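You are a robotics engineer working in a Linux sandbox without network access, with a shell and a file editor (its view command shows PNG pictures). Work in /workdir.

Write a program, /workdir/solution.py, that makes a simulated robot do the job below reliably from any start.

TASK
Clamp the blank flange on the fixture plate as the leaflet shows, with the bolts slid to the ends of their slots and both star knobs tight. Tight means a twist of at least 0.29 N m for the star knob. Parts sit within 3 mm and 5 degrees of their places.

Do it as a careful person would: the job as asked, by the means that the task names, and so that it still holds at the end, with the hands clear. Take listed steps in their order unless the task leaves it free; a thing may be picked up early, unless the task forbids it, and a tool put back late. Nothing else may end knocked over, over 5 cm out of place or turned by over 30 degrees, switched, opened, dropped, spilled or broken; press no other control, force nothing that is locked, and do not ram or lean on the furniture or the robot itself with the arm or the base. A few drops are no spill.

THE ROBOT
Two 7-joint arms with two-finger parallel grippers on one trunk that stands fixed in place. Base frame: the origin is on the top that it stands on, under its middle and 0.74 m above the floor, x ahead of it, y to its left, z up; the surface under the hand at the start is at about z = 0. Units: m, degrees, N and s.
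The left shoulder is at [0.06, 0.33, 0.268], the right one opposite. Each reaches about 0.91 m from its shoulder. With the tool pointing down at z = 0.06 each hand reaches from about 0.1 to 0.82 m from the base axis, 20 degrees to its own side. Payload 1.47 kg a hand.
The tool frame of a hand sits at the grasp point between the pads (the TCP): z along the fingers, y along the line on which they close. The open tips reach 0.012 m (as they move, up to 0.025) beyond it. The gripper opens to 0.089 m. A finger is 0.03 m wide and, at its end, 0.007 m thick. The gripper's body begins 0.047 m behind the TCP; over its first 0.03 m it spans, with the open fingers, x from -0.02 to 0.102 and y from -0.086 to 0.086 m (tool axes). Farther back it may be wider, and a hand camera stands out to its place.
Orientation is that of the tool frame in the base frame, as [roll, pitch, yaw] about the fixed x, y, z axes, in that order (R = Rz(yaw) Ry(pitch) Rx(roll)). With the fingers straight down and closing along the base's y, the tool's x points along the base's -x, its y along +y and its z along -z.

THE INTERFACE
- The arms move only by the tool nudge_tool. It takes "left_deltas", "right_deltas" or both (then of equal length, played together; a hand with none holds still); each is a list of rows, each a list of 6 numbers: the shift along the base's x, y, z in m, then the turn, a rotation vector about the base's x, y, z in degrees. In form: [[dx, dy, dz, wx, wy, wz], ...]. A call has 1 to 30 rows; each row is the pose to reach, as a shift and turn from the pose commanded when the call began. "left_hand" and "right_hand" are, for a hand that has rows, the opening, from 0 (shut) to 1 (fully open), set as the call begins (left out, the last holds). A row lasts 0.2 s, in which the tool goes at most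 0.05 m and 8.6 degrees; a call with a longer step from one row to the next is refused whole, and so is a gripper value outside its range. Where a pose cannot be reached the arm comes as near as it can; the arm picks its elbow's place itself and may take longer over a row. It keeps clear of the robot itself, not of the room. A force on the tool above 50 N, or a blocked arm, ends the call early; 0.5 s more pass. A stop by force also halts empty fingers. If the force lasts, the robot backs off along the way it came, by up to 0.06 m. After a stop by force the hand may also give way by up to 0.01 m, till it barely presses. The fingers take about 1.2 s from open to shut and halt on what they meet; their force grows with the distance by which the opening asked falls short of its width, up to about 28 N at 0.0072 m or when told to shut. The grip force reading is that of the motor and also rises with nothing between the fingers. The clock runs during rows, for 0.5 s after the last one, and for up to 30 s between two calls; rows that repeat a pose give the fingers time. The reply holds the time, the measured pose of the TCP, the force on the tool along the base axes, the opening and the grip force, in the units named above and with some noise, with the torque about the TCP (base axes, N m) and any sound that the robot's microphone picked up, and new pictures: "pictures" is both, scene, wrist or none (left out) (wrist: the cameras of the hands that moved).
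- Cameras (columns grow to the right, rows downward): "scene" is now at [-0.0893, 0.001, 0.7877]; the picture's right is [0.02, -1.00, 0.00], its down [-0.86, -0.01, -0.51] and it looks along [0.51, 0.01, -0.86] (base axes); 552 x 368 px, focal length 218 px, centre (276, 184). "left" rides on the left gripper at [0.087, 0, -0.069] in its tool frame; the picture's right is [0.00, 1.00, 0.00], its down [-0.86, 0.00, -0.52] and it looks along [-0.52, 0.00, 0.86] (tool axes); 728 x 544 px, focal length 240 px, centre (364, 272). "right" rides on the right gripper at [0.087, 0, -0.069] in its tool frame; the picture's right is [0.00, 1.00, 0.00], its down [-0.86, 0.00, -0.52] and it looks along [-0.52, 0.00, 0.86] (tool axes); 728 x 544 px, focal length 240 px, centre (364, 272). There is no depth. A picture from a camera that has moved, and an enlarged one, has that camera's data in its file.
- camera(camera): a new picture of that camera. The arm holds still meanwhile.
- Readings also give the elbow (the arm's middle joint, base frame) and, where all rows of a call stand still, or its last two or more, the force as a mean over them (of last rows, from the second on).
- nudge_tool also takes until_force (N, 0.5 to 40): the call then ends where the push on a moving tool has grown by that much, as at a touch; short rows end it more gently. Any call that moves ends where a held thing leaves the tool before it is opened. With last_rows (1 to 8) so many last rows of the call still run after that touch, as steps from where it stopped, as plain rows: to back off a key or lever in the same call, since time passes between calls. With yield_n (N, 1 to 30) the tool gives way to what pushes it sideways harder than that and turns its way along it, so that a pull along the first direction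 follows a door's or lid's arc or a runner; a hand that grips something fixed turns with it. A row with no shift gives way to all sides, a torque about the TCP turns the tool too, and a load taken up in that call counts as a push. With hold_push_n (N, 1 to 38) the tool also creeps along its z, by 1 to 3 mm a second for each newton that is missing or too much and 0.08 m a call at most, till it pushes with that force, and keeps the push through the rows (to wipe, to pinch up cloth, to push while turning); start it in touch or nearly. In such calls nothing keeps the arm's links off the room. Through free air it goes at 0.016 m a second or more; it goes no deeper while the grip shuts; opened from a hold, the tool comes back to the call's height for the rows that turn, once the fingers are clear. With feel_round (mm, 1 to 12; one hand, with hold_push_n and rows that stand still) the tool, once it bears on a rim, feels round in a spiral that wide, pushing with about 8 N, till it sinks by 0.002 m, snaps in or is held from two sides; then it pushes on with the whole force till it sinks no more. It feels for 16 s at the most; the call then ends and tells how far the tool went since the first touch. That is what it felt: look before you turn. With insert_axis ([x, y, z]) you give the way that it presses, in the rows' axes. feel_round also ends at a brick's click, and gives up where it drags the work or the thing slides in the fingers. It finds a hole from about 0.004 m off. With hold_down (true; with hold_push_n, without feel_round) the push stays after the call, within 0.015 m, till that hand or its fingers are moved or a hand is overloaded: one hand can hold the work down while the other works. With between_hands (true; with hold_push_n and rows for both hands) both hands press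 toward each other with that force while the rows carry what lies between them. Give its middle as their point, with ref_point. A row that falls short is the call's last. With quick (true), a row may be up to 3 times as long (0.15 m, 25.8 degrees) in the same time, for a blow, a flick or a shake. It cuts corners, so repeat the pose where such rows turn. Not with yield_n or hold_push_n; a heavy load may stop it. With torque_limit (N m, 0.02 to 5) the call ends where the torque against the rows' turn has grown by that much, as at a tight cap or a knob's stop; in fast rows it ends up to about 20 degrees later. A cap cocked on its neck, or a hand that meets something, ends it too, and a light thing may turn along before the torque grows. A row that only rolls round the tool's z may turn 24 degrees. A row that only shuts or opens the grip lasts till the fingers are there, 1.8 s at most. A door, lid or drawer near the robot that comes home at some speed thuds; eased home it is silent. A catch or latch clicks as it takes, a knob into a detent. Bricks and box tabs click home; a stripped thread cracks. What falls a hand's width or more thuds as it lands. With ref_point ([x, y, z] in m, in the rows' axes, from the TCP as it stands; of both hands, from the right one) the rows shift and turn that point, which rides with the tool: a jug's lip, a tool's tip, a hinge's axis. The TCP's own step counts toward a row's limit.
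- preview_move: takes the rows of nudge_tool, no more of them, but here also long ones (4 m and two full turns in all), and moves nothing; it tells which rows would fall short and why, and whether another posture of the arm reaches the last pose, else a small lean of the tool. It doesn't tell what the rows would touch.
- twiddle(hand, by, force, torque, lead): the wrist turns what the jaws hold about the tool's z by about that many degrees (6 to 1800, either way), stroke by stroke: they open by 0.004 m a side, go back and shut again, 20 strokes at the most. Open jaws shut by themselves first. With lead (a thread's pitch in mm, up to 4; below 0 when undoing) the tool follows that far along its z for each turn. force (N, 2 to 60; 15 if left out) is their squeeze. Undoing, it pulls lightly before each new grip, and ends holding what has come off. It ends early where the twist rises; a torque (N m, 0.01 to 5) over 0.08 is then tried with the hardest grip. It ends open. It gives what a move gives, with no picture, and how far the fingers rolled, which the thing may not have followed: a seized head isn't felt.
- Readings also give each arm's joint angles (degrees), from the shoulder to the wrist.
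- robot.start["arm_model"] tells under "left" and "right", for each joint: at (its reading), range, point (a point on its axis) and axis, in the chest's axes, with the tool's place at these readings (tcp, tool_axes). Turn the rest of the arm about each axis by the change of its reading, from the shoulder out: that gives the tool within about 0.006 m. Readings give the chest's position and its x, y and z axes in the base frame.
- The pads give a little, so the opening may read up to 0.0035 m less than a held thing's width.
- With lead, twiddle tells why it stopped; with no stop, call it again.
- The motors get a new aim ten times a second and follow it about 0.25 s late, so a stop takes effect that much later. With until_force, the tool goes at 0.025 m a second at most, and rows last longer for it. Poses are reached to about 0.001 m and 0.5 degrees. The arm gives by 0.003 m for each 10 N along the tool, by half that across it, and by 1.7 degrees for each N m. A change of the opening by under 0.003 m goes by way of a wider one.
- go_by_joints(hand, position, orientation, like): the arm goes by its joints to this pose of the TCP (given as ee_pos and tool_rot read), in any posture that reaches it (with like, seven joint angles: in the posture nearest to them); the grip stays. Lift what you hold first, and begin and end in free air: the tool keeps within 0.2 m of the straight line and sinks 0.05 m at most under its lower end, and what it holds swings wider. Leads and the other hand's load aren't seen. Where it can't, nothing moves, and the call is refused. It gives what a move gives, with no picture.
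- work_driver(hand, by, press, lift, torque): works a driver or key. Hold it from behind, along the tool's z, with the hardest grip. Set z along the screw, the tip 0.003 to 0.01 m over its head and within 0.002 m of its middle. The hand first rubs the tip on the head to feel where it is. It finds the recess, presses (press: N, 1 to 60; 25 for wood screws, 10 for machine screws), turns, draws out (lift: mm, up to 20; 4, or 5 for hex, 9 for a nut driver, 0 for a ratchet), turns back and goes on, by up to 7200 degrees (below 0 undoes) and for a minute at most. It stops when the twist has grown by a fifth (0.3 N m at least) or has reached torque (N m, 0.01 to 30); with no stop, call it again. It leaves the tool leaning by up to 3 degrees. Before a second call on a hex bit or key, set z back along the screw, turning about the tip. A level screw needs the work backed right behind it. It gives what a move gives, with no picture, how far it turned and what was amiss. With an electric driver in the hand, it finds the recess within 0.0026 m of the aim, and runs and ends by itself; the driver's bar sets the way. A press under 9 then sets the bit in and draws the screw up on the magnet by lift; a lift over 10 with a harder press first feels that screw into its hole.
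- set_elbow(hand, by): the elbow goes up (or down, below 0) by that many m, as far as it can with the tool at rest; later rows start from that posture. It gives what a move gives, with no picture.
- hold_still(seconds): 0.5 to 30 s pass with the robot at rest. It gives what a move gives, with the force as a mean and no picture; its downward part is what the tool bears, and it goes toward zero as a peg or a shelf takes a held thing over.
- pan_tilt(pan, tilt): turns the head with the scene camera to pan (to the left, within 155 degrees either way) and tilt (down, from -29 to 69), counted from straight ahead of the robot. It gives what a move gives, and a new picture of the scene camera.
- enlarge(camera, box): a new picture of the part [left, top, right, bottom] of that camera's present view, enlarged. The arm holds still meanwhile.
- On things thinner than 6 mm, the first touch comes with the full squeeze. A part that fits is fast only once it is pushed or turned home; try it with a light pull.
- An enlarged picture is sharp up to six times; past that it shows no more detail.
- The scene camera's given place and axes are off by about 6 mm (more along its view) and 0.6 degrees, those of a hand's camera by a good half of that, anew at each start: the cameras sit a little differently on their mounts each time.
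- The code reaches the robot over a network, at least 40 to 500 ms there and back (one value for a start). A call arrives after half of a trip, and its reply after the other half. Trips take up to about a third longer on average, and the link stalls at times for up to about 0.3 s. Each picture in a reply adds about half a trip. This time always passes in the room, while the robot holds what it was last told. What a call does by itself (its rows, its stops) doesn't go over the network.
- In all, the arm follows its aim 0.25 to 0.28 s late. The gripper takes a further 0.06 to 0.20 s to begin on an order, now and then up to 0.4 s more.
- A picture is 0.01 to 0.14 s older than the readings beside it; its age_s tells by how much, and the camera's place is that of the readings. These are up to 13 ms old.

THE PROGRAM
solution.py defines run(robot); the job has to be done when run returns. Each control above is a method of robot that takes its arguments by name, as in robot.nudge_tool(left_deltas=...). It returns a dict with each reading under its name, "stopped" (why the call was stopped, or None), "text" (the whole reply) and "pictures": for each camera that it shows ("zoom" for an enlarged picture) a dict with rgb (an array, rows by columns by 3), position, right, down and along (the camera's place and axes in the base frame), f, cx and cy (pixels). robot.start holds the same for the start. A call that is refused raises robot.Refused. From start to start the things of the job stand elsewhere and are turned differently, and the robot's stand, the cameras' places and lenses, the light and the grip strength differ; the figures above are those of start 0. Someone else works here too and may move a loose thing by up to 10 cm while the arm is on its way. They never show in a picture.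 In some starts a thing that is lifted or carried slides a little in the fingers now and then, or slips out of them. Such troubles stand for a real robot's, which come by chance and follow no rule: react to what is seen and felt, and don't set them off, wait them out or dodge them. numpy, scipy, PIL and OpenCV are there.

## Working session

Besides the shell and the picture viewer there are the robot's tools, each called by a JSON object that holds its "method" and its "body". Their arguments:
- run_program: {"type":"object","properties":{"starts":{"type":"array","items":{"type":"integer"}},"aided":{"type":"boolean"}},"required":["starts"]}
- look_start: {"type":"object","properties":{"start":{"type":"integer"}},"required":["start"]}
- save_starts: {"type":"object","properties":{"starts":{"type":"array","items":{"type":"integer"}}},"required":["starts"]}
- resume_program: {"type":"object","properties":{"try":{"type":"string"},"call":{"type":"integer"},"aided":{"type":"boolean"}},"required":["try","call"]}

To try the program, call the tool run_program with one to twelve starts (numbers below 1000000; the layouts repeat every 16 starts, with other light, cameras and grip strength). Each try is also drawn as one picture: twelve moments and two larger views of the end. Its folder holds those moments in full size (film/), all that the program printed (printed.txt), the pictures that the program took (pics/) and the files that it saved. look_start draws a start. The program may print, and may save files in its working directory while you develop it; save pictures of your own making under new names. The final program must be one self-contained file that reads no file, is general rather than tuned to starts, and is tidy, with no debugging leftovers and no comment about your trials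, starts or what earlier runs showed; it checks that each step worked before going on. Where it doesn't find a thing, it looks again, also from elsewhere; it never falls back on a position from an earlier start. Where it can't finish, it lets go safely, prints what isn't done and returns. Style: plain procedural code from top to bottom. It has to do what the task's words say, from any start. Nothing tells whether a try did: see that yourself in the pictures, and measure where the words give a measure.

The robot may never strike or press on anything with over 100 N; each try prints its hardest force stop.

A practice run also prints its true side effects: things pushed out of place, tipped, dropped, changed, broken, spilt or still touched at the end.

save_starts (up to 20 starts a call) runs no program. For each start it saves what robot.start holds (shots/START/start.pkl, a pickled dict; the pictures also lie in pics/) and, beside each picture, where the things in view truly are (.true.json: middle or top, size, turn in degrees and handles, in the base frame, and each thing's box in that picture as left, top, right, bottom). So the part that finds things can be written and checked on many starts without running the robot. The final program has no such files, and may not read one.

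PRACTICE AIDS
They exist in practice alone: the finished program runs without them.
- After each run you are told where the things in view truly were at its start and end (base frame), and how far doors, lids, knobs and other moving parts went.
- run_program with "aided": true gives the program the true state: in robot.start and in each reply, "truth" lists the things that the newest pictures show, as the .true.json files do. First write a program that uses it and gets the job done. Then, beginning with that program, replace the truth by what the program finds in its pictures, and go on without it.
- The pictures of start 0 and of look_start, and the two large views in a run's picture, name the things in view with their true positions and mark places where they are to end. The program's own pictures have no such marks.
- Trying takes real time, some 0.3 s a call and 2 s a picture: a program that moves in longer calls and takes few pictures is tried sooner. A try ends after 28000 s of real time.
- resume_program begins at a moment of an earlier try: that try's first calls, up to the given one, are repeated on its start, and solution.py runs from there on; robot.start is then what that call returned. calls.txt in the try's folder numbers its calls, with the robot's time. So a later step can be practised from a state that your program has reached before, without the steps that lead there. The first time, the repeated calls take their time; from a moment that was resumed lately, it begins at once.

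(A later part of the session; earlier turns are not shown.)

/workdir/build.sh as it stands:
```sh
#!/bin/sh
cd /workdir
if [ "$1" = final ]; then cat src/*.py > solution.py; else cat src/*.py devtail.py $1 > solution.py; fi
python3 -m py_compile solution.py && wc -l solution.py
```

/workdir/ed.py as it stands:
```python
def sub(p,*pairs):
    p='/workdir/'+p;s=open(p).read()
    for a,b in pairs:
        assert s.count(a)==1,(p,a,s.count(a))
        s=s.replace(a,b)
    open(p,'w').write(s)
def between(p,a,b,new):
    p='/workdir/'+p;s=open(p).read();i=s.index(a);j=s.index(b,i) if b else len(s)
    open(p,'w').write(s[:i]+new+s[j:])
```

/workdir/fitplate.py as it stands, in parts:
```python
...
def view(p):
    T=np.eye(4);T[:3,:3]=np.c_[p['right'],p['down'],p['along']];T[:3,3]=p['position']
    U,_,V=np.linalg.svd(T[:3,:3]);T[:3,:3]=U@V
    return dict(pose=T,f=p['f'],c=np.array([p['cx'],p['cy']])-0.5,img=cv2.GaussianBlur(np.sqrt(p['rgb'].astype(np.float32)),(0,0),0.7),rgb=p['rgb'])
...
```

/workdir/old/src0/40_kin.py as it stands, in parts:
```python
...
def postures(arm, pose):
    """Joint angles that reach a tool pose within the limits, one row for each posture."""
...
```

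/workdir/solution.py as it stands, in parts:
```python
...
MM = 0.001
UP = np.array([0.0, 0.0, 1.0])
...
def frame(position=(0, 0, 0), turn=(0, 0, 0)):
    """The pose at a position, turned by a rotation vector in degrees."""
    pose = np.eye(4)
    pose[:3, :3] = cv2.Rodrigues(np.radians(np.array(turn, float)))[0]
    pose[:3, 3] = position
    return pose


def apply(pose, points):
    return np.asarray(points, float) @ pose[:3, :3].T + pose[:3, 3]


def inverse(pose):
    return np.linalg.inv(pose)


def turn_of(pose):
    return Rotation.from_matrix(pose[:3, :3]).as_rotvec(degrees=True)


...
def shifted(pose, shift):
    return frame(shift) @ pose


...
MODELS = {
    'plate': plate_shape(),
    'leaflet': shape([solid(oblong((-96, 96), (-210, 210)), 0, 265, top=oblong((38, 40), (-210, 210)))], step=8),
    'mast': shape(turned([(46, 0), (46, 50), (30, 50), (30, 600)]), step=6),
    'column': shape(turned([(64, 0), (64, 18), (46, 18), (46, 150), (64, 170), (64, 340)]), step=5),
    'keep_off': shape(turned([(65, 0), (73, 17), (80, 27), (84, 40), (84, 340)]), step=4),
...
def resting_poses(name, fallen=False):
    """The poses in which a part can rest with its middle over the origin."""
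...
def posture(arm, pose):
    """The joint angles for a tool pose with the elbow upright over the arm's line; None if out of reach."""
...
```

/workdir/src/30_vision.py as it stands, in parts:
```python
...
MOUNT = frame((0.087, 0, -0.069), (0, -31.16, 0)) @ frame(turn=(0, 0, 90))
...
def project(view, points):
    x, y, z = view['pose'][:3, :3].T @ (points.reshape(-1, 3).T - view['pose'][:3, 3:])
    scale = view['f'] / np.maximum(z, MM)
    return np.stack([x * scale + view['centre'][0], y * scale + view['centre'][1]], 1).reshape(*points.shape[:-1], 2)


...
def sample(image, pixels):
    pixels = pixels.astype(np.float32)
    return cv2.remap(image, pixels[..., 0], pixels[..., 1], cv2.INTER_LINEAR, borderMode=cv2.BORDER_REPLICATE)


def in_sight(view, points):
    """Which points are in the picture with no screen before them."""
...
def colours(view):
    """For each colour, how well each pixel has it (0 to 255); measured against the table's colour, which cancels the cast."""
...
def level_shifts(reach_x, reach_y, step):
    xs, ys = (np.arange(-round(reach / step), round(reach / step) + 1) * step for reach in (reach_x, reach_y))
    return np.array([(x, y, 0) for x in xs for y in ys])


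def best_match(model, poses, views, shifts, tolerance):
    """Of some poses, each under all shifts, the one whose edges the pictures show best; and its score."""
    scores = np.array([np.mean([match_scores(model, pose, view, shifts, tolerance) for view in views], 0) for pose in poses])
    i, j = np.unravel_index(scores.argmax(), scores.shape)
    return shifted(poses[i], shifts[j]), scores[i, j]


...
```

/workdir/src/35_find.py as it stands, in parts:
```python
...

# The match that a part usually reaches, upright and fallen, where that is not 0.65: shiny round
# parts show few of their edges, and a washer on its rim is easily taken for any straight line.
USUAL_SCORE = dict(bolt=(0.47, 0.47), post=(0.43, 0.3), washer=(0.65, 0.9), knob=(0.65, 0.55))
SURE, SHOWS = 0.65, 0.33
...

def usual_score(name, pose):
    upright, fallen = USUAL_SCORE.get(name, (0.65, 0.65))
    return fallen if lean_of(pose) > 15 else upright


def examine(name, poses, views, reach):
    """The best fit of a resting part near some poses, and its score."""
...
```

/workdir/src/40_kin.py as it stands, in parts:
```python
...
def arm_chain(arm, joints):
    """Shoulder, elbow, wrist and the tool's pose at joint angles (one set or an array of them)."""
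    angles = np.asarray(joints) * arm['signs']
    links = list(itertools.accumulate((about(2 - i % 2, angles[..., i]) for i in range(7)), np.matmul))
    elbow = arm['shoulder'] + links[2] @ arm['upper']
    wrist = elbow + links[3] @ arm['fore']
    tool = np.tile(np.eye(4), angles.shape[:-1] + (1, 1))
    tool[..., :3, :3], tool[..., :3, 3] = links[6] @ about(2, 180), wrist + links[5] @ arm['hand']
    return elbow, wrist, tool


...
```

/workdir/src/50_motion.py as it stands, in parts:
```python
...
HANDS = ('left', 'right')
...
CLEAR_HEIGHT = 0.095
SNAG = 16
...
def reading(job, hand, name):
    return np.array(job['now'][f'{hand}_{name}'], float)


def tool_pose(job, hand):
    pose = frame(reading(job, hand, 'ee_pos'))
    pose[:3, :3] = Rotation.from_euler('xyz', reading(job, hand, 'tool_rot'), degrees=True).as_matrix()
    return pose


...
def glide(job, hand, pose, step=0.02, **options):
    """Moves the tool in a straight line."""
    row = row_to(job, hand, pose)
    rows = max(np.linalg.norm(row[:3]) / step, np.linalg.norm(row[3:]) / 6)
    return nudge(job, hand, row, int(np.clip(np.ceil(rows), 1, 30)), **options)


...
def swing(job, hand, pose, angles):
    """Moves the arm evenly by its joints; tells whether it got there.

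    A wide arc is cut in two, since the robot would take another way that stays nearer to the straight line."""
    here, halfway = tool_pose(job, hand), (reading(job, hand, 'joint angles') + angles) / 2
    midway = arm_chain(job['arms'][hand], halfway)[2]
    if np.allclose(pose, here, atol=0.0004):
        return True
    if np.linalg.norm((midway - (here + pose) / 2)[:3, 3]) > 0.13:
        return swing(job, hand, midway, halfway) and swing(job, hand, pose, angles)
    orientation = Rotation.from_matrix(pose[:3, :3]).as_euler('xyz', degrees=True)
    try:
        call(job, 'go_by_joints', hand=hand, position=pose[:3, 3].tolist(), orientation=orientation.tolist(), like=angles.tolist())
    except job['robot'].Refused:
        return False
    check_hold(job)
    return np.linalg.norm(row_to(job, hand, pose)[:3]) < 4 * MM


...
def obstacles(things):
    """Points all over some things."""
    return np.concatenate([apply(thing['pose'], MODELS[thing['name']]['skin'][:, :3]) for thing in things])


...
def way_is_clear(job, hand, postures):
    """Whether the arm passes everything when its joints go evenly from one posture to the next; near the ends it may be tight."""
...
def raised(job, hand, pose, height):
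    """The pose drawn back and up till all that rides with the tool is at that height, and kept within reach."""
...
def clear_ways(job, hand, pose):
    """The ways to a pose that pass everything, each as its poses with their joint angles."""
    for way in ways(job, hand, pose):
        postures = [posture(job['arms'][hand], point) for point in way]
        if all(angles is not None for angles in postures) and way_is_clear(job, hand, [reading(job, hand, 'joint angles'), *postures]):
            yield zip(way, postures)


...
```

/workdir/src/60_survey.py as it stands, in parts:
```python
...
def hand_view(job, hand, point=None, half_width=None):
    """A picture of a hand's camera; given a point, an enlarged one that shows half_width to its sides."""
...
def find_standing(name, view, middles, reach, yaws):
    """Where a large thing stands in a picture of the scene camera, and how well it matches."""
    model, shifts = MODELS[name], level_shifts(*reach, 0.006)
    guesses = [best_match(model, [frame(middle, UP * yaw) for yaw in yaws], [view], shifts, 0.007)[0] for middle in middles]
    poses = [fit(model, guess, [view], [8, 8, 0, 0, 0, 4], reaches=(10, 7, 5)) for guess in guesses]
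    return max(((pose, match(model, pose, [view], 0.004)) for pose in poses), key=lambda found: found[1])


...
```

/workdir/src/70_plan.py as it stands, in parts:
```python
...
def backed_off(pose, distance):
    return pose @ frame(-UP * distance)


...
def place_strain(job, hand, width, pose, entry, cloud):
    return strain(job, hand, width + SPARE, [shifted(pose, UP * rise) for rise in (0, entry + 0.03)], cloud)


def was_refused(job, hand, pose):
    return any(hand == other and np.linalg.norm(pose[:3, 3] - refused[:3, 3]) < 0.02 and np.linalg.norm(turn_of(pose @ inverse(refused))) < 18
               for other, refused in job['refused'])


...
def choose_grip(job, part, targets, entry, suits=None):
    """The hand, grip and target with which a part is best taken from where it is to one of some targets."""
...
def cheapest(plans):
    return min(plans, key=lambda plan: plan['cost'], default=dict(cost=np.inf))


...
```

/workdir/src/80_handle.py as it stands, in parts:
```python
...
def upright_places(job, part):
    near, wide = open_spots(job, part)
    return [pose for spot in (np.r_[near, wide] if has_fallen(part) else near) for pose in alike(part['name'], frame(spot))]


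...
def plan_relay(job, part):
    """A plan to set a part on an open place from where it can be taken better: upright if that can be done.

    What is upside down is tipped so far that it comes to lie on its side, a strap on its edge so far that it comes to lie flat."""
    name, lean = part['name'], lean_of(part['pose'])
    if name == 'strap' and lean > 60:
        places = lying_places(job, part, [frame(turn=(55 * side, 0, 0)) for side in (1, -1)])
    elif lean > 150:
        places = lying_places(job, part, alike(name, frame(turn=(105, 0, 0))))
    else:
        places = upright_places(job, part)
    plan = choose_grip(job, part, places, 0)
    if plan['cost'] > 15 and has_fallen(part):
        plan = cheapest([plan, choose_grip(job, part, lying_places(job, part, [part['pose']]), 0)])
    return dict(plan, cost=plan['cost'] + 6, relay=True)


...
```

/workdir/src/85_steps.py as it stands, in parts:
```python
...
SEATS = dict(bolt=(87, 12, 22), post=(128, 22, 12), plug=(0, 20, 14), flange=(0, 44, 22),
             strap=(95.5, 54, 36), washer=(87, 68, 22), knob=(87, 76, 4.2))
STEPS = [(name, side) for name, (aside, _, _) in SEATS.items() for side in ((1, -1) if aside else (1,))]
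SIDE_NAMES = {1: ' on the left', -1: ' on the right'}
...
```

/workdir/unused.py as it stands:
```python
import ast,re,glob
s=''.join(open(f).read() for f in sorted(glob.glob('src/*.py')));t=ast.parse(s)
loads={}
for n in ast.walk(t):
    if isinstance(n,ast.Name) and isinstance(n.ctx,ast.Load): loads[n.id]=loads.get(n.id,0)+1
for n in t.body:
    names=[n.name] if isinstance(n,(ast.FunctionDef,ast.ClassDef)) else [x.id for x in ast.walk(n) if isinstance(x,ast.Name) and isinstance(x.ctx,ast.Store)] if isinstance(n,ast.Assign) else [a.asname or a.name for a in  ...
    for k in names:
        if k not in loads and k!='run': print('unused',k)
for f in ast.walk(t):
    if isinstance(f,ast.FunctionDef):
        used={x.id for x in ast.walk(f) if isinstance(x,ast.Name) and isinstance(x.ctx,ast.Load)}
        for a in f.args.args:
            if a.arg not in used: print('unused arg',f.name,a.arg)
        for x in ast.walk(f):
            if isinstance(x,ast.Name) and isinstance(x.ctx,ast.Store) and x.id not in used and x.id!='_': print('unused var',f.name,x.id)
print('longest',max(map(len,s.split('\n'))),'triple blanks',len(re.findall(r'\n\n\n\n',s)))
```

```bash
cd /workdir; cat > /tmp/e.py <<'EOF'
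from ed import *
import glob,re
sub('src/35_find.py',
 ('''# The match that a part usually reaches, upright and fallen, where that is not 0.65: shiny round
# parts show few of their edges, and a washer on its rim is easily taken for any straight line.
USUAL_SCORE = dict(''','''# The match that counts as a score of 1, upright and fallen, where that is not 0.65: shiny round
# parts show few of their edges, and a washer on its rim is easily taken for any straight line.
FULL_MATCH = dict('''))
s=open('src/35_find.py').read().replace('USUAL_SCORE','FULL_MATCH').replace('usual_score','full_match');open('src/35_find.py','w').write(s)
sub('src/40_kin.py',
 ('''"""Shoulder, elbow, wrist and the tool's pose at joint angles (one set or an array of them)."""''','''"""The elbow, the wrist and the tool's pose at joint angles (one set or an array of them)."""'''))
for i,f in enumerate(sorted(glob.glob('src/*.py'))):
    s=open(f).read().strip('\n')+'\n'
    open(f,'w').write(s if i==0 else '\n\n'+s)
EOF
PYTHONPATH=. python3 /tmp/e.py; grep -n "usual_score\|USUAL_SCORE" *.py src/*.py | grep -v "^solution" | head; ./build.sh final; python3 unused.py; awk 'length>135{print FILENAME": "FNR": "length}' src/*.py; python3 -m pyflakes solution.py 2>&1 | head; python3 -m pycodestyle --max-line-length=150 solution.py 2>&1 | head; grep -n "open(\|pickle\|truth\|import " solution.py
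```

```text
1741 solution.py
unused _
unused _
longest 148 triple blanks 0
src/30_vision.py: 130: 140
src/35_find.py: 43: 138
src/35_find.py: 98: 139
src/35_find.py: 120: 144
src/35_find.py: 131: 148
src/50_motion.py: 185: 138
src/50_motion.py: 202: 142
src/60_survey.py: 55: 140
src/60_survey.py: 135: 144
src/60_survey.py: 173: 137
src/70_plan.py: 86: 142
src/80_handle.py: 46: 148
src/80_handle.py: 217: 144
src/90_run.py: 21: 146
python3.13: No module named pyflakes
python3.13: No module named pycodestyle
2:import functools
3:import itertools
5:import cv2
6:import numpy as np
7:from scipy import ndimage
8:from scipy.spatial import ConvexHull
9:from scipy.spatial.transform import Rotation
```

```bash
cd /workdir; cp solution.py /tmp/before.py; for f in src/*.py; do awk -v f=$f 'length>130{print f":"FNR": "$0}' $f; done
```

```text
src/30_vision.py:130:     return sample(colours(view)[model['colour']], project(view, apply(pose, skin[:, :3]) + shifts[:, None])) @ weights / weights.sum() / 255
src/35_find.py:43:     return np.median(np.concatenate([sample(view['image'], project(view, ground)[None])[0, in_sight(view, ground)] for view in views]), 0)
src/35_find.py:98:     return max((examine(name, poses, views, 0.016) for poses in choices if poses), key=lambda found: found[1] * full_match(name, found[0]))
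src/35_find.py:120:     points = np.concatenate([apply(thing['pose'], skin[skin[:, 5] > 0.99, :3]) for thing in things for skin in [MODELS[thing['name']]['skin']]])
src/35_find.py:131:         pose, score = best_match(model, [middle @ frame(turn=turn) @ inverse(middle) @ pose for turn in turns], views, steps * tolerance, tolerance)
src/50_motion.py:86:         call(job, 'go_by_joints', hand=hand, position=pose[:3, 3].tolist(), orientation=orientation.tolist(), like=angles.tolist())
src/50_motion.py:185:     """Raises the tool, backward and away from the arm's base, or aside from that if it leaves more room; tells whether it went freely."""
src/50_motion.py:195:     return glide(job, hand, shifted(tool, max(usual + level_shifts(0.024, 0.024, 0.008), key=worth)), step=0.005, until_force=SNAG)
src/50_motion.py:199:     """Lists of poses that may lead to a pose: straight there, then ever higher, then away from the mast or near the arm's axis."""
src/50_motion.py:202:     levels = [(height, raised(job, hand, here, height), raised(job, hand, pose, height)) for height in (CLEAR_HEIGHT, 0.125, 0.16, 0.22, 0.3)]
src/50_motion.py:228:         if all(angles is not None for angles in postures) and way_is_clear(job, hand, [reading(job, hand, 'joint angles'), *postures]):
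src/60_survey.py:55:         plate, plate_score = find_standing('plate', view, [(0.35, y, 0) for y in np.linspace(-0.4, 0.4, 5)], (0.16, 0.1), range(-20, 21, 4))
src/60_survey.py:78:     stations = [(0.36, heading, 0.3, 0, 20) for heading in (70, 25, -20)] + [(0.24, heading, 0.19, 0, 5) for heading in (-35, 20, 75)]
src/60_survey.py:135:     guesses = [best_match(model, [shifted(pose, seed) for pose in resting_poses(name, fallen)], views, level_shifts(0.016, 0.016, 0.004), 0.004)
src/60_survey.py:173:     pose, _ = best_match(model, [pose @ frame(turn=UP * yaw) for yaw in range(-4, 5, 2)], views, level_shifts(0.04, 0.024, 0.004), 0.005)
src/70_plan.py:86:     return any(hand == other and np.linalg.norm(pose[:3, 3] - refused[:3, 3]) < 0.02 and np.linalg.norm(turn_of(pose @ inverse(refused))) < 18
src/70_plan.py:106:             if cost < best['cost'] and (suits is None or suits(hand, target @ grip)) and not was_refused(job, hand, target @ grip):
src/70_plan.py:109:                     best = dict(cost=total, part=part, hand=hand, grip=grip, width=width, opening=opening, target=target, entry=entry)
src/80_handle.py:46:     if not all(glide(job, hand, backed_off(pose, distance), step, until_force=6) for distance, step in ((0.035, 0.01), (0.006, 0.005), (0, 0.003))):
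src/80_handle.py:65:         free = glide(job, hand, shifted(tool_pose(job, hand), UP * max(CLEAR_HEIGHT - height, 0.025)), step=0.004, until_force=SNAG)
src/80_handle.py:169:     """Open places that the hands reach straight from above: three near a part's way to the plate, and two wide ones on each side."""
src/80_handle.py:199:     What is upside down is tipped so far that it comes to lie on its side, a strap on its edge so far that it comes to lie flat."""
src/80_handle.py:217:     places = sorted(upright_places(job, part), key=lambda place: place_strain(job, held['hand'], held['width'], place @ held['grip'], 0, cloud))
src/85_steps.py:63:     plan = cheapest(choose_grip(job, part, targets, SEATS[name][2] * MM, functools.partial(suits_step, job, name)) for part in parts)
src/90_run.py:5:     body = [dict(name='mast', pose=frame())] + [dict(name='column', pose=frame(arm['shoulder'] * [1, 1, 0])) for arm in arms.values()]
src/90_run.py:21:         print('Not done:', ', '.join(name + SIDE_NAMES[side] * bool(SEATS[name][0]) for name, side in STEPS if (name, side) not in job['seated']))
```

```bash
cd /workdir; cat > /tmp/e.py <<'EOF'
from ed import *
sub('src/30_vision.py',
("""    return sample(colours(view)[model['colour']], project(view, apply(pose, skin[:, :3]) + shifts[:, None])) @ weights / weights.sum() / 255
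""","""    pixels = project(view, apply(pose, skin[:, :3]) + shifts[:, None])
    return sample(colours(view)[model['colour']], pixels) @ weights / weights.sum() / 255
"""))
sub('src/35_find.py',
("""    return np.median(np.concatenate([sample(view['image'], project(view, ground)[None])[0, in_sight(view, ground)] for view in views]), 0)
""","""    samples = [sample(view['image'], project(view, ground)[None])[0, in_sight(view, ground)] for view in views]
    return np.median(np.concatenate(samples), 0)
"""),
("""    return max((examine(name, poses, views, 0.016) for poses in choices if poses), key=lambda found: found[1] * full_match(name, found[0]))
""","""    fits = [examine(name, poses, views, 0.016) for poses in choices if poses]
    return max(fits, key=lambda found: found[1] * full_match(name, found[0]))
"""),
("""    points = np.concatenate([apply(thing['pose'], skin[skin[:, 5] > 0.99, :3]) for thing in things for skin in [MODELS[thing['name']]['skin']]])
""","""    skins = [MODELS[thing['name']]['skin'] for thing in things]
    points = np.concatenate([apply(thing['pose'], skin[skin[:, 5] > 0.99, :3]) for thing, skin in zip(things, skins)])
"""),
("""        pose, score = best_match(model, [middle @ frame(turn=turn) @ inverse(middle) @ pose for turn in turns], views, steps * tolerance, tolerance)
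""","""        tipped = [middle @ frame(turn=turn) @ inverse(middle) @ pose for turn in turns]
        pose, score = best_match(model, tipped, views, steps * tolerance, tolerance)
"""))
sub('src/50_motion.py',
("""    orientation = Rotation.from_matrix(pose[:3, :3]).as_euler('xyz', degrees=True)
""","""    orientation = Rotation.from_matrix(pose[:3, :3]).as_euler('xyz', degrees=True).tolist()
"""),
("orientation=orientation.tolist(), like","orientation=orientation, like"),
('''"""Raises the tool, backward and away from the arm's base, or aside from that if it leaves more room; tells whether it went freely."""''',
 '''"""Raises the tool, backward and away from the arm's base or wherever it has more room; tells whether it went freely."""'''),
("""    return glide(job, hand, shifted(tool, max(usual + level_shifts(0.024, 0.024, 0.008), key=worth)), step=0.005, until_force=SNAG)
""","""    best = max(usual + level_shifts(0.024, 0.024, 0.008), key=worth)
    return glide(job, hand, shifted(tool, best), step=0.005, until_force=SNAG)
"""),
('''"""Lists of poses that may lead to a pose: straight there, then ever higher, then away from the mast or near the arm's axis."""''',
 '''"""Lists of poses that may lead to a pose: straight, then ever higher, then away from the mast or near the arm's axis."""'''),
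("""    levels = [(height, raised(job, hand, here, height), raised(job, hand, pose, height)) for height in (CLEAR_HEIGHT, 0.125, 0.16, 0.22, 0.3)]
""","""    levels = [(height, raised(job, hand, here, height), raised(job, hand, pose, height))
              for height in (CLEAR_HEIGHT, 0.125, 0.16, 0.22, 0.3)]
"""),
("""        postures = [posture(job['arms'][hand], point) for point in way]
        if all(angles is not None for angles in postures) and way_is_clear(job, hand, [reading(job, hand, 'joint angles'), *postures]):
            yield zip(way, postures)
""","""        postures = [reading(job, hand, 'joint angles')] + [posture(job['arms'][hand], point) for point in way]
        if all(angles is not None for angles in postures) and way_is_clear(job, hand, postures):
            yield zip(way, postures[1:])
"""))
sub('src/60_survey.py',
("""        plate, plate_score = find_standing('plate', view, [(0.35, y, 0) for y in np.linspace(-0.4, 0.4, 5)], (0.16, 0.1), range(-20, 21, 4))
""","""        ahead = [(0.35, y, 0) for y in np.linspace(-0.4, 0.4, 5)]
        plate, plate_score = find_standing('plate', view, ahead, (0.16, 0.1), range(-20, 21, 4))
"""),
("""    stations = [(0.36, heading, 0.3, 0, 20) for heading in (70, 25, -20)] + [(0.24, heading, 0.19, 0, 5) for heading in (-35, 20, 75)]
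    return [hand_view(job, hand) for radius, heading, *rest in stations
""","""    far = [(0.36, heading, 0.3, 0, 20) for heading in (70, 25, -20)]
    near = [(0.24, heading, 0.19, 0, 5) for heading in (-35, 20, 75)]
    return [hand_view(job, hand) for radius, heading, *rest in far + near
"""),
("""    guesses = [best_match(model, [shifted(pose, seed) for pose in resting_poses(name, fallen)], views, level_shifts(0.016, 0.016, 0.004), 0.004)
""","""    shifts = level_shifts(0.016, 0.016, 0.004)
    guesses = [best_match(model, [shifted(pose, seed) for pose in resting_poses(name, fallen)], views, shifts, 0.004)
"""),
("""    pose, _ = best_match(model, [pose @ frame(turn=UP * yaw) for yaw in range(-4, 5, 2)], views, level_shifts(0.04, 0.024, 0.004), 0.005)
""","""    poses = [pose @ frame(turn=UP * yaw) for yaw in range(-4, 5, 2)]
    pose, _ = best_match(model, poses, views, level_shifts(0.04, 0.024, 0.004), 0.005)
"""))
sub('src/70_plan.py',
("""    return any(hand == other and np.linalg.norm(pose[:3, 3] - refused[:3, 3]) < 0.02 and np.linalg.norm(turn_of(pose @ inverse(refused))) < 18
               for other, refused in job['refused'])
""","""    return any(np.linalg.norm(pose[:3, 3] - refused[:3, 3]) < 0.02 and np.linalg.norm(turn_of(pose @ inverse(refused))) < 18
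               for other, refused in job['refused'] if other == hand)
"""),
("""            if cost < best['cost'] and (suits is None or suits(hand, target @ grip)) and not was_refused(job, hand, target @ grip):
                total = cost + place_strain(job, hand, width, target @ grip, entry, there)
                if total < best['cost']:
                    best = dict(cost=total, part=part, hand=hand, grip=grip, width=width, opening=opening, target=target, entry=entry)
    return best
""","""            end = target @ grip
            if cost < best['cost'] and (suits is None or suits(hand, end)) and not was_refused(job, hand, end):
                total = cost + place_strain(job, hand, width, end, entry, there)
                if total < best['cost']:
                    best = dict(cost=total, hand=hand, grip=grip, width=width, opening=opening, target=target)
    return dict(best, part=part, entry=entry)
"""))
sub('src/80_handle.py',
("""    if not all(glide(job, hand, backed_off(pose, distance), step, until_force=6) for distance, step in ((0.035, 0.01), (0.006, 0.005), (0, 0.003))):
""","""    stages = (0.035, 0.01), (0.006, 0.005), (0, 0.003)
    if not all(glide(job, hand, backed_off(pose, distance), step, until_force=6) for distance, step in stages):
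"""),
("""        free = glide(job, hand, shifted(tool_pose(job, hand), UP * max(CLEAR_HEIGHT - height, 0.025)), step=0.004, until_force=SNAG)
""","""        above = shifted(tool_pose(job, hand), UP * max(CLEAR_HEIGHT - height, 0.025))
        free = glide(job, hand, above, step=0.004, until_force=SNAG)
"""),
('''"""Open places that the hands reach straight from above: three near a part's way to the plate, and two wide ones on each side."""''',
 '''"""Open places that the hands reach from above: three near a part's way to the plate, and two wide ones on each side."""'''),
('''What is upside down is tipped so far that it comes to lie on its side, a strap on its edge so far that it comes to lie flat."""''',
 '''What is upside down is tipped so that it comes to lie on its side, a strap on its edge so that it comes to lie flat."""'''),
("""    places = sorted(upright_places(job, part), key=lambda place: place_strain(job, held['hand'], held['width'], place @ held['grip'], 0, cloud))
""","""    places = upright_places(job, part)
    places.sort(key=lambda place: place_strain(job, held['hand'], held['width'], place @ held['grip'], 0, cloud))
"""))
sub('src/85_steps.py',
("""    plan = cheapest(choose_grip(job, part, targets, SEATS[name][2] * MM, functools.partial(suits_step, job, name)) for part in parts)
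""","""    suits = functools.partial(suits_step, job, name)
    plan = cheapest(choose_grip(job, part, targets, SEATS[name][2] * MM, suits) for part in parts)
"""))
sub('src/90_run.py',
("""    body = [dict(name='mast', pose=frame())] + [dict(name='column', pose=frame(arm['shoulder'] * [1, 1, 0])) for arm in arms.values()]
    job = dict(robot=robot, now=dict(robot.start), arms=arms, things=body, mounts=dict.fromkeys(HANDS, MOUNT),
               tints={hand: {} for hand in HANDS}, held=None, parked=set(), refused=[], seated={},
               keep_off=obstacles([dict(column, name='keep_off') for column in body[1:]]))
""","""    columns = [dict(name='column', pose=frame(arm['shoulder'] * [1, 1, 0])) for arm in arms.values()]
    job = dict(robot=robot, now=dict(robot.start), arms=arms, things=[dict(name='mast', pose=frame()), *columns],
               mounts=dict.fromkeys(HANDS, MOUNT), tints={hand: {} for hand in HANDS}, held=None, parked=set(), refused=[],
               seated={}, keep_off=obstacles([dict(column, name='keep_off') for column in columns]))
"""),
("""        print('Not done:', ', '.join(name + SIDE_NAMES[side] * bool(SEATS[name][0]) for name, side in STEPS if (name, side) not in job['seated']))
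""","""        undone = [name + SIDE_NAMES[side] * bool(SEATS[name][0]) for name, side in STEPS if (name, side) not in job['seated']]
        print('Not done:', ', '.join(undone))
"""))
EOF
PYTHONPATH=. python3 /tmp/e.py; ./build.sh final; python3 unused.py; diff /tmp/before.py solution.py | grep -c '^>' ; cp -r src old/src_033; cp solution.py old/final_033.py
```

```text
1758 solution.py
unused _
unused _
longest 130 triple blanks 0
53
```

{"method": "run_program", "body": {"starts": [5000,5001,5002,5003,5004,5005,5006,5007]}}

```text
start 5000: the program ran to its end; ended at 955 s after 480 calls; force stops 0; side effects: none; picture: runs/033_start5000/film.png
truly, at the start (base frame, m): centring plug middle [0.259, 0.584, 0.023], turned -177.0 degrees; blank flange middle [0.48, 0.427, 0.016], turned -90.0 degrees; heel post middle [0.446, 0.106, 0.02], turned 174.0 degrees; slot bolt middle [0.094, 0.073, 0.039], turned 107.0 degrees; clamp strap middle [0.257, -0.24, 0.007], turned 91.0 degrees; thick washer middle [0.224, -0.002, 0.004], turned 147.0 degrees; heel post middle [0.182, 0.254, 0.02], turned 156.0 degrees; slot bolt middle [0.404, -0.052, 0.039], turned -34.0 degrees; clamp strap middle [0.08, -0.18, 0.007], turned -147.0 degrees; thick washer middle [0.165, -0.174, 0.004], turned -30.0 degrees; star knob middle [0.241, -0.097, 0.015], turned -68.0 degrees; star knob middle [0.383, -0.131, 0.015], turned -147.0 degrees; leaflet middle [0.596, 0.083, 0.133], turned -94.0 degrees; pin holder middle [0.265, 0.42, 0.011], turned -90.0 degrees
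truly, at the end (base frame, m): centring plug middle [0.34, 0.12, 0.043], turned 92.0 degrees; blank flange middle [0.34, 0.12, 0.06], turned -120.0 degrees; heel post middle [0.34, 0.248, 0.042], turned -67.0 degrees; slot bolt middle [0.339, 0.033, 0.052], turned 86.0 degrees; clamp strap middle [0.34, 0.215, 0.061], turned 90.0 degrees; thick washer middle [0.339, 0.207, 0.072], turned 56.0 degrees; heel post middle [0.34, -0.008, 0.042], turned -86.0 degrees; slot bolt middle [0.339, 0.207, 0.052], turned -94.0 degrees; clamp strap middle [0.34, 0.025, 0.061], turned -90.0 degrees; star knob middle [0.339, 0.207, 0.091], turned -110.0 degrees; star knob middle [0.339, 0.033, 0.091], turned 137.0 degrees; pin holder middle [0.265, 0.42, 0.011], turned -90.0 degrees
The flange is clamped and both knobs are tight.

start 5001: the program ran to its end; ended at 851 s after 482 calls; force stops 0; side effects: none; picture: runs/033_start5001/film.png
truly, at the start (base frame, m): centring plug middle [0.419, 0.308, 0.023], turned -3.0 degrees; blank flange middle [0.514, 0.445, 0.016], turned 58.0 degrees; heel post middle [0.362, 0.311, 0.02], turned 148.0 degrees; slot bolt middle [0.177, 0.091, 0.039], turned -64.0 degrees; clamp strap middle [0.11, -0.207, 0.007], turned 13.0 degrees; thick washer middle [0.176, -0.317, 0.004], turned -67.0 degrees; heel post middle [0.202, 0.02, 0.02], turned 36.0 degrees; slot bolt middle [0.327, -0.409, 0.039], turned 84.0 degrees; clamp strap middle [0.34, -0.178, 0.007], turned 106.0 degrees; thick washer middle [0.243, -0.104, 0.004], turned 91.0 degrees; star knob middle [0.399, -0.291, 0.015], turned 115.0 degrees; star knob middle [0.592, -0.225, 0.015], turned 12.0 degrees; leaflet middle [0.618, 0.113, 0.133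], turned -89.0 degrees; pin holder middle [0.265, 0.37, 0.011], turned -90.0 degrees
truly, at the end (base frame, m): centring plug middle [0.34, 0.07, 0.043], turned -34.0 degrees; blank flange middle [0.34, 0.07, 0.06], turned 0.0 degrees; heel post middle [0.34, -0.058, 0.042], turned 88.0 degrees; slot bolt middle [0.339, -0.017, 0.052], turned -94.0 degrees; clamp strap middle [0.339, -0.026, 0.061], turned -88.0 degrees; heel post middle [0.34, 0.198, 0.042], turned 36.0 degrees; slot bolt middle [0.339, 0.157, 0.052], turned 177.0 degrees; clamp strap middle [0.34, 0.165, 0.061], turned 90.0 degrees; thick washer middle [0.34, 0.157, 0.072], turned 120.0 degrees; star knob middle [0.339, -0.017, 0.091], turned 81.0 degrees; star knob middle [0.339, 0.157, 0.091], turned -4.0 degrees
The flange is clamped and both knobs are tight.

start 5002: the program ran to its end; ended at 979 s after 478 calls; force stops 0; side effects: none; picture: runs/033_start5002/film.png
truly, at the start (base frame, m): centring plug middle [0.132, -0.154, 0.023], turned -134.0 degrees; blank flange middle [0.387, 0.003, 0.016], turned -178.0 degrees; heel post middle [0.243, -0.07, 0.02], turned -71.0 degrees; slot bolt middle [0.257, -0.447, 0.039], turned -81.0 degrees; clamp strap middle [0.261, -0.727, 0.007], turned -97.0 degrees; thick washer middle [0.391, -0.454, 0.004], turned -35.0 degrees; heel post middle [0.433, 0.161, 0.02], turned 18.0 degrees; slot bolt middle [0.155, -0.437, 0.039], turned -65.0 degrees; clamp strap middle [0.069, -0.628, 0.007], turned -79.0 degrees; thick washer middle [0.361, -0.592, 0.004], turned -28.0 degrees; star knob middle [0.442, -0.701, 0.015], turned 168.0 degrees; star knob middle [0.479, -0.514, 0.015], turned 158.0 degrees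; leaflet middle [0.588, -0.172, 0.133], turned -85.0 degrees; pin holder middle [0.265, 0.07, 0.011], turned -90.0 degrees
truly, at the end (base frame, m): centring plug middle [0.34, -0.23, 0.043], turned 166.0 degrees; blank flange middle [0.34, -0.23, 0.06], turned 152.0 degrees; heel post middle [0.34, -0.102, 0.042], turned -162.0 degrees; slot bolt middle [0.339, -0.143, 0.052], turned -3.0 degrees; clamp strap middle [0.34, -0.326, 0.061], turned -89.0 degrees; thick washer middle [0.34, -0.143, 0.072], turned 84.0 degrees; heel post middle [0.34, -0.358, 0.042], turned -70.0 degrees; clamp strap middle [0.34, -0.134, 0.061], turned 90.0 degrees; thick washer middle [0.34, -0.317, 0.072], turned 93.0 degrees; star knob middle [0.34, -0.317, 0.091], turned -158.0 degrees; star knob middle [0.339, -0.143, 0.091], turned 123.0 degrees
The flange is clamped and both knobs are tight.

start 5003: the program ran to its end; ended at 858 s after 489 calls; force stops 0; side effects: none; picture: runs/033_start5003/film.png
truly, at the start (base frame, m): centring plug middle [0.167, 0.214, 0.023], turned 99.0 degrees; blank flange middle [0.393, 0.309, 0.016], turned 74.0 degrees; heel post middle [0.339, 0.171, 0.02], turned 52.0 degrees; slot bolt middle [0.167, 0.003, 0.039], turned -111.0 degrees; clamp strap middle [0.18, -0.495, 0.007], turned 83.0 degrees; thick washer middle [0.502, -0.471, 0.004], turned -56.0 degrees; heel post middle [0.212, 0.158, 0.02], turned -66.0 degrees; slot bolt middle [0.399, -0.265, 0.039], turned -8.0 degrees; clamp strap middle [0.265, -0.489, 0.007], turned -58.0 degrees; thick washer middle [0.443, -0.181, 0.004], turned -47.0 degrees; star knob middle [0.277, -0.225, 0.015], turned 134.0 degrees; star knob middle [0.196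, -0.367, 0.015], turned 61.0 degrees; leaflet middle [0.591, -0.075, 0.133], turned -86.0 degrees; pin holder middle [0.265, 0.27, 0.011], turned -90.0 degrees
truly, at the end (base frame, m): centring plug middle [0.34, -0.03, 0.043], turned 103.0 degrees; blank flange middle [0.34, -0.03, 0.06], turned 14.0 degrees; heel post middle [0.34, 0.098, 0.042], turned 52.0 degrees; slot bolt middle [0.339, 0.057, 0.052], turned -93.0 degrees; clamp strap middle [0.34, -0.126, 0.061], turned -89.0 degrees; thick washer middle [0.34, 0.057, 0.072], turned 32.0 degrees; heel post middle [0.34, -0.158, 0.042], turned -66.0 degrees; clamp strap middle [0.34, 0.066, 0.061], turned 89.0 degrees; star knob middle [0.339, 0.057, 0.091], turned 64.0 degrees; star knob middle [0.34, -0.117, 0.091], turned 19.0 degrees
The flange is clamped and both knobs are tight.

start 5004: the program ran to its end; ended at 845 s after 462 calls; force stops 0; side effects: none; picture: runs/033_start5004/film.png
truly, at the start (base frame, m): centring plug middle [0.126, 0.22, 0.023], turned 159.0 degrees; blank flange middle [0.486, 0.336, 0.016], turned 162.0 degrees; heel post middle [0.221, 0.14, 0.02], turned -107.0 degrees; slot bolt middle [0.222, 0.013, 0.039], turned 49.0 degrees; clamp strap middle [0.22, -0.22, 0.007], turned 61.0 degrees; thick washer middle [0.409, -0.406, 0.004], turned -115.0 degrees; heel post middle [0.339, 0.336, 0.02], turned -83.0 degrees; slot bolt middle [0.121, -0.048, 0.039], turned -18.0 degrees; clamp strap middle [0.361, -0.527, 0.007], turned -67.0 degrees; thick washer middle [0.248, -0.474, 0.004], turned 33.0 degrees; star knob middle [0.206, -0.066, 0.015], turned 165.0 degrees; star knob middle [0.285, -0.314, 0.015], turned 164.0 degrees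; leaflet middle [0.563, -0.132, 0.133], turned -106.0 degrees; pin holder middle [0.265, 0.27, 0.011], turned -90.0 degrees
truly, at the end (base frame, m): centring plug middle [0.34, -0.03, 0.043], turned -133.0 degrees; blank flange middle [0.34, -0.03, 0.06], turned 104.0 degrees; heel post middle [0.34, -0.158, 0.042], turned -107.0 degrees; slot bolt middle [0.34, -0.117, 0.052], turned 86.0 degrees; clamp strap middle [0.34, -0.125, 0.061], turned -90.0 degrees; thick washer middle [0.34, 0.057, 0.072], turned -22.0 degrees; heel post middle [0.34, 0.098, 0.042], turned -112.0 degrees; slot bolt middle [0.339, 0.057, 0.052], turned -3.0 degrees; clamp strap middle [0.34, 0.065, 0.061], turned 90.0 degrees; star knob middle [0.339, 0.057, 0.091], turned 132.0 degrees; star knob middle [0.34, -0.117, 0.091], turned 135.0 degrees
The flange is clamped and both knobs are tight.

start 5005: the program ran to its end; ended at 932 s after 492 calls; force stops 0; side effects: none; picture: runs/033_start5005/film.png
truly, at the start (base frame, m): centring plug middle [0.226, 0.123, 0.023], turned -17.0 degrees; blank flange middle [0.422, 0.434, 0.016], turned -46.0 degrees; heel post middle [0.266, 0.251, 0.02], turned 3.0 degrees; slot bolt middle [0.097, -0.183, 0.039], turned -67.0 degrees; clamp strap middle [0.189, 0.013, 0.007], turned -50.0 degrees; thick washer middle [0.354, -0.172, 0.004], turned -108.0 degrees; heel post middle [0.418, 0.292, 0.02], turned 137.0 degrees; slot bolt middle [0.341, -0.223, 0.039], turned -165.0 degrees; clamp strap middle [0.496, -0.304, 0.007], turned -180.0 degrees; thick washer middle [0.166, -0.318, 0.004], turned 73.0 degrees; star knob middle [0.225, -0.171, 0.015], turned 161.0 degrees; star knob middle [0.249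, -0.42, 0.015], turned 80.0 degrees; leaflet middle [0.59, 0.059, 0.133], turned -96.0 degrees; pin holder middle [0.265, 0.37, 0.011], turned -90.0 degrees
truly, at the end (base frame, m): centring plug middle [0.34, 0.07, 0.043], turned -47.0 degrees; blank flange middle [0.34, 0.07, 0.06], turned -106.0 degrees; heel post middle [0.34, -0.058, 0.042], turned 34.0 degrees; clamp strap middle [0.34, 0.166, 0.061], turned 89.0 degrees; thick washer middle [0.34, 0.157, 0.072], turned -51.0 degrees; heel post middle [0.34, 0.198, 0.042], turned 107.0 degrees; clamp strap middle [0.34, -0.026, 0.061], turned -90.0 degrees; star knob middle [0.339, 0.157, 0.091], turned 131.0 degrees; star knob middle [0.34, -0.017, 0.091], turned 79.0 degrees
The flange is clamped and both knobs are tight.

start 5006: the program ran to its end; ended at 920 s after 481 calls; force stops 0; side effects: none; picture: runs/033_start5006/film.png
truly, at the start (base frame, m): centring plug middle [0.174, 0.095, 0.023], turned -125.0 degrees; blank flange middle [0.508, 0.38, 0.016], turned -95.0 degrees; heel post middle [0.406, 0.475, 0.02], turned 162.0 degrees; slot bolt middle [0.41, -0.262, 0.039], turned -175.0 degrees; clamp strap middle [0.381, -0.175, 0.007], turned 43.0 degrees; thick washer middle [0.212, -0.061, 0.004], turned 172.0 degrees; heel post middle [0.495, 0.271, 0.02], turned 20.0 degrees; slot bolt middle [0.154, -0.315, 0.039], turned -70.0 degrees; clamp strap middle [0.126, -0.002, 0.007], turned 70.0 degrees; thick washer middle [0.231, -0.309, 0.004], turned -161.0 degrees; star knob middle [0.197, -0.137, 0.015], turned -109.0 degrees; star knob middle [0.507, -0.289, 0.015], turned 50.0 degrees; leaflet middle [0.6, 0.008, 0.133], turned -90.0 degrees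; pin holder middle [0.265, 0.37, 0.011], turned -90.0 degrees
truly, at the end (base frame, m): centring plug middle [0.34, 0.07, 0.043], turned -95.0 degrees; blank flange middle [0.34, 0.07, 0.06], turned -126.0 degrees; heel post middle [0.34, 0.198, 0.042], turned 102.0 degrees; clamp strap middle [0.34, -0.025, 0.061], turned -89.0 degrees; thick washer middle [0.34, 0.157, 0.072], turned 144.0 degrees; heel post middle [0.34, -0.058, 0.042], turned -40.0 degrees; clamp strap middle [0.34, 0.166, 0.061], turned 90.0 degrees; star knob middle [0.34, -0.017, 0.091], turned 143.0 degrees; star knob middle [0.339, 0.157, 0.091], turned 69.0 degrees
The flange is clamped and both knobs are tight.

start 5007: the program ran to its end; ended at 853 s after 494 calls; force stops 0; side effects: none; picture: runs/033_start5007/film.png
truly, at the start (base frame, m): centring plug middle [0.255, 0.441, 0.023], turned 64.0 degrees; blank flange middle [0.484, 0.31, 0.016], turned 166.0 degrees; heel post middle [0.323, 0.21, 0.02], turned 5.0 degrees; slot bolt middle [0.158, -0.117, 0.039], turned 54.0 degrees; thick washer middle [0.131, -0.224, 0.004], turned -163.0 degrees; heel post middle [0.119, 0.17, 0.02], turned 114.0 degrees; slot bolt middle [0.222, -0.283, 0.039], turned 174.0 degrees; clamp strap middle [0.294, -0.444, 0.007], turned 24.0 degrees; thick washer middle [0.225, -0.232, 0.004], turned 8.0 degrees; star knob middle [0.405, -0.251, 0.015], turned 67.0 degrees; star knob middle [0.337, -0.352, 0.015], turned 43.0 degrees; leaflet middle [0.57, -0.098, 0.133], turned -95.0 degrees; pin holder middle [0.265, 0.27, 0.011], turned -90.0 degrees
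truly, at the end (base frame, m): centring plug middle [0.34, -0.03, 0.043], turned -25.0 degrees; blank flange middle [0.34, -0.03, 0.06], turned 107.0 degrees; heel post middle [0.34, 0.098, 0.042], turned 35.0 degrees; slot bolt middle [0.339, 0.057, 0.052], turned 87.0 degrees; clamp strap middle [0.34, -0.126, 0.061], turned -90.0 degrees; heel post middle [0.34, -0.158, 0.042], turned -93.0 degrees; clamp strap middle [0.34, 0.066, 0.061], turned 89.0 degrees; thick washer middle [0.34, 0.057, 0.072], turned 36.0 degrees; star knob middle [0.34, -0.117, 0.091], turned -37.0 degrees; star knob middle [0.339, 0.057, 0.091], turned 64.0 degrees
The flange is clamped and both knobs are tight.
```

View /workdir/runs/033_start5005/film.png

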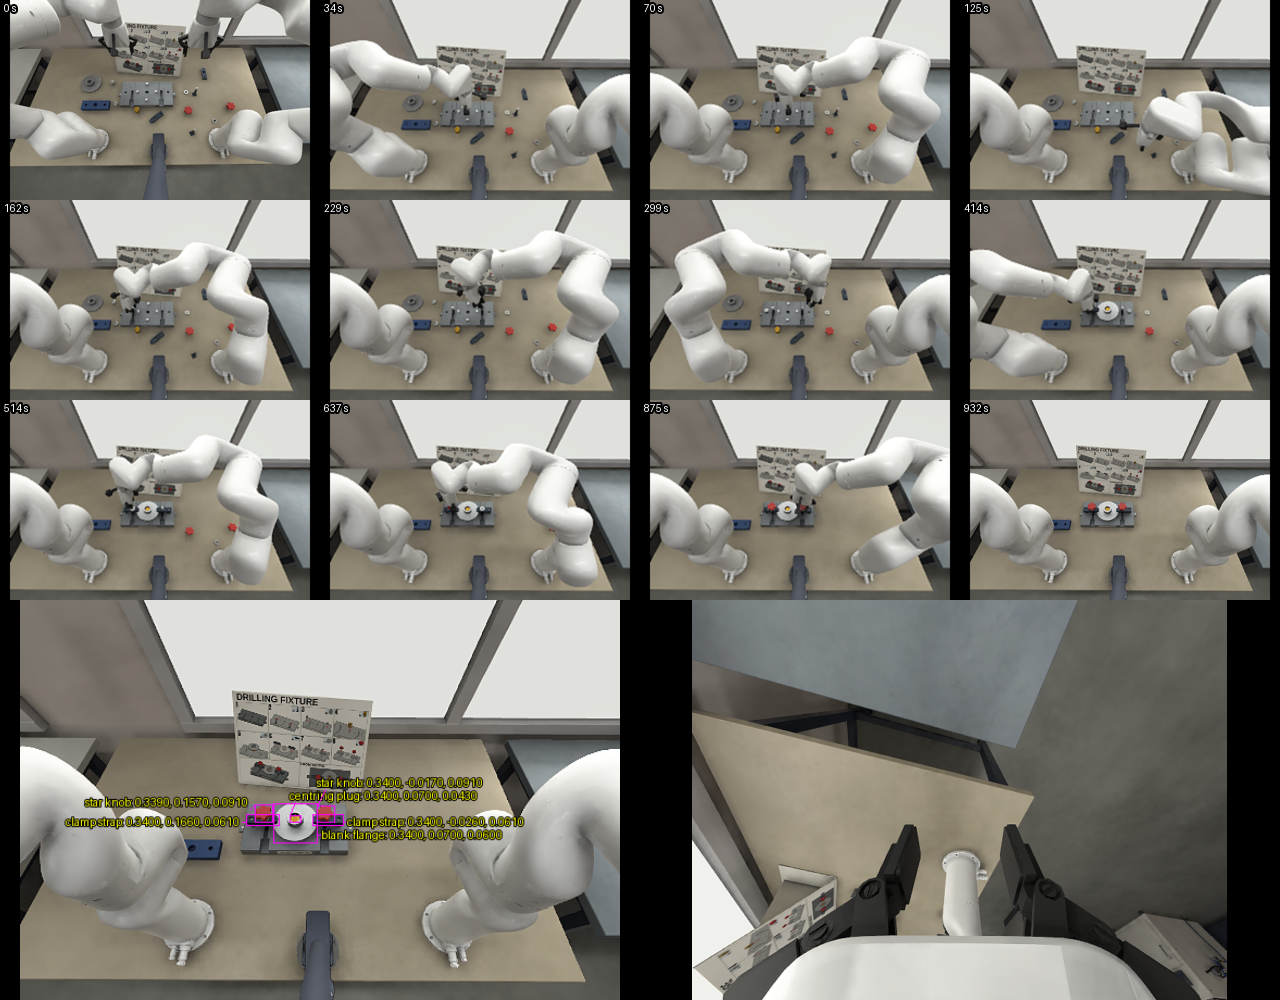

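```bash
cd /workdir; ls runs/033_start5005 runs/033_start5005/film; ls runs/033_start5005/pics | tail -5; tail -30 runs/033_start5005/calls.txt; python3 -c "
from PIL import Image;print(Image.open('runs/033_start5005/film.png').size)"
```

```text
runs/033_start5005:
calls.txt
film
film.png
pics
printed.txt
solution.py

runs/033_start5005/film:
00_0s.png
01_34s.png
02_70s.png
03_125s.png
04_162s.png
05_229s.png
06_299s.png
07_414s.png
08_514s.png
09_637s.png
10_875s.png
11_932s.png
522_zoom.png
526_zoom.json
526_zoom.png
536_zoom.json
536_zoom.png
463 893.5 s nudge_tool
464 894.4 s nudge_tool
465 895.3 s nudge_tool
466 896.2 s nudge_tool
467 897.1 s nudge_tool
468 898.0 s nudge_tool
469 898.9 s nudge_tool
470 899.9 s nudge_tool
471 900.7 s nudge_tool
472 901.6 s nudge_tool
473 902.9 s nudge_tool
474 904.6 s nudge_tool
475 904.8 s enlarge
476 906.5 s nudge_tool
477 909.5 s go_by_joints
478 909.7 s preview_move
479 909.9 s enlarge
480 912.1 s nudge_tool
481 914.0 s nudge_tool
482 915.3 s nudge_tool
483 917.3 s nudge_tool
484 918.3 s nudge_tool
485 919.2 s nudge_tool
486 920.5 s nudge_tool
487 922.2 s nudge_tool
488 922.4 s enlarge
489 924.6 s go_by_joints
490 926.2 s go_by_joints
491 928.6 s go_by_joints
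492 931.7 s go_by_joints
(1280, 1000)
```

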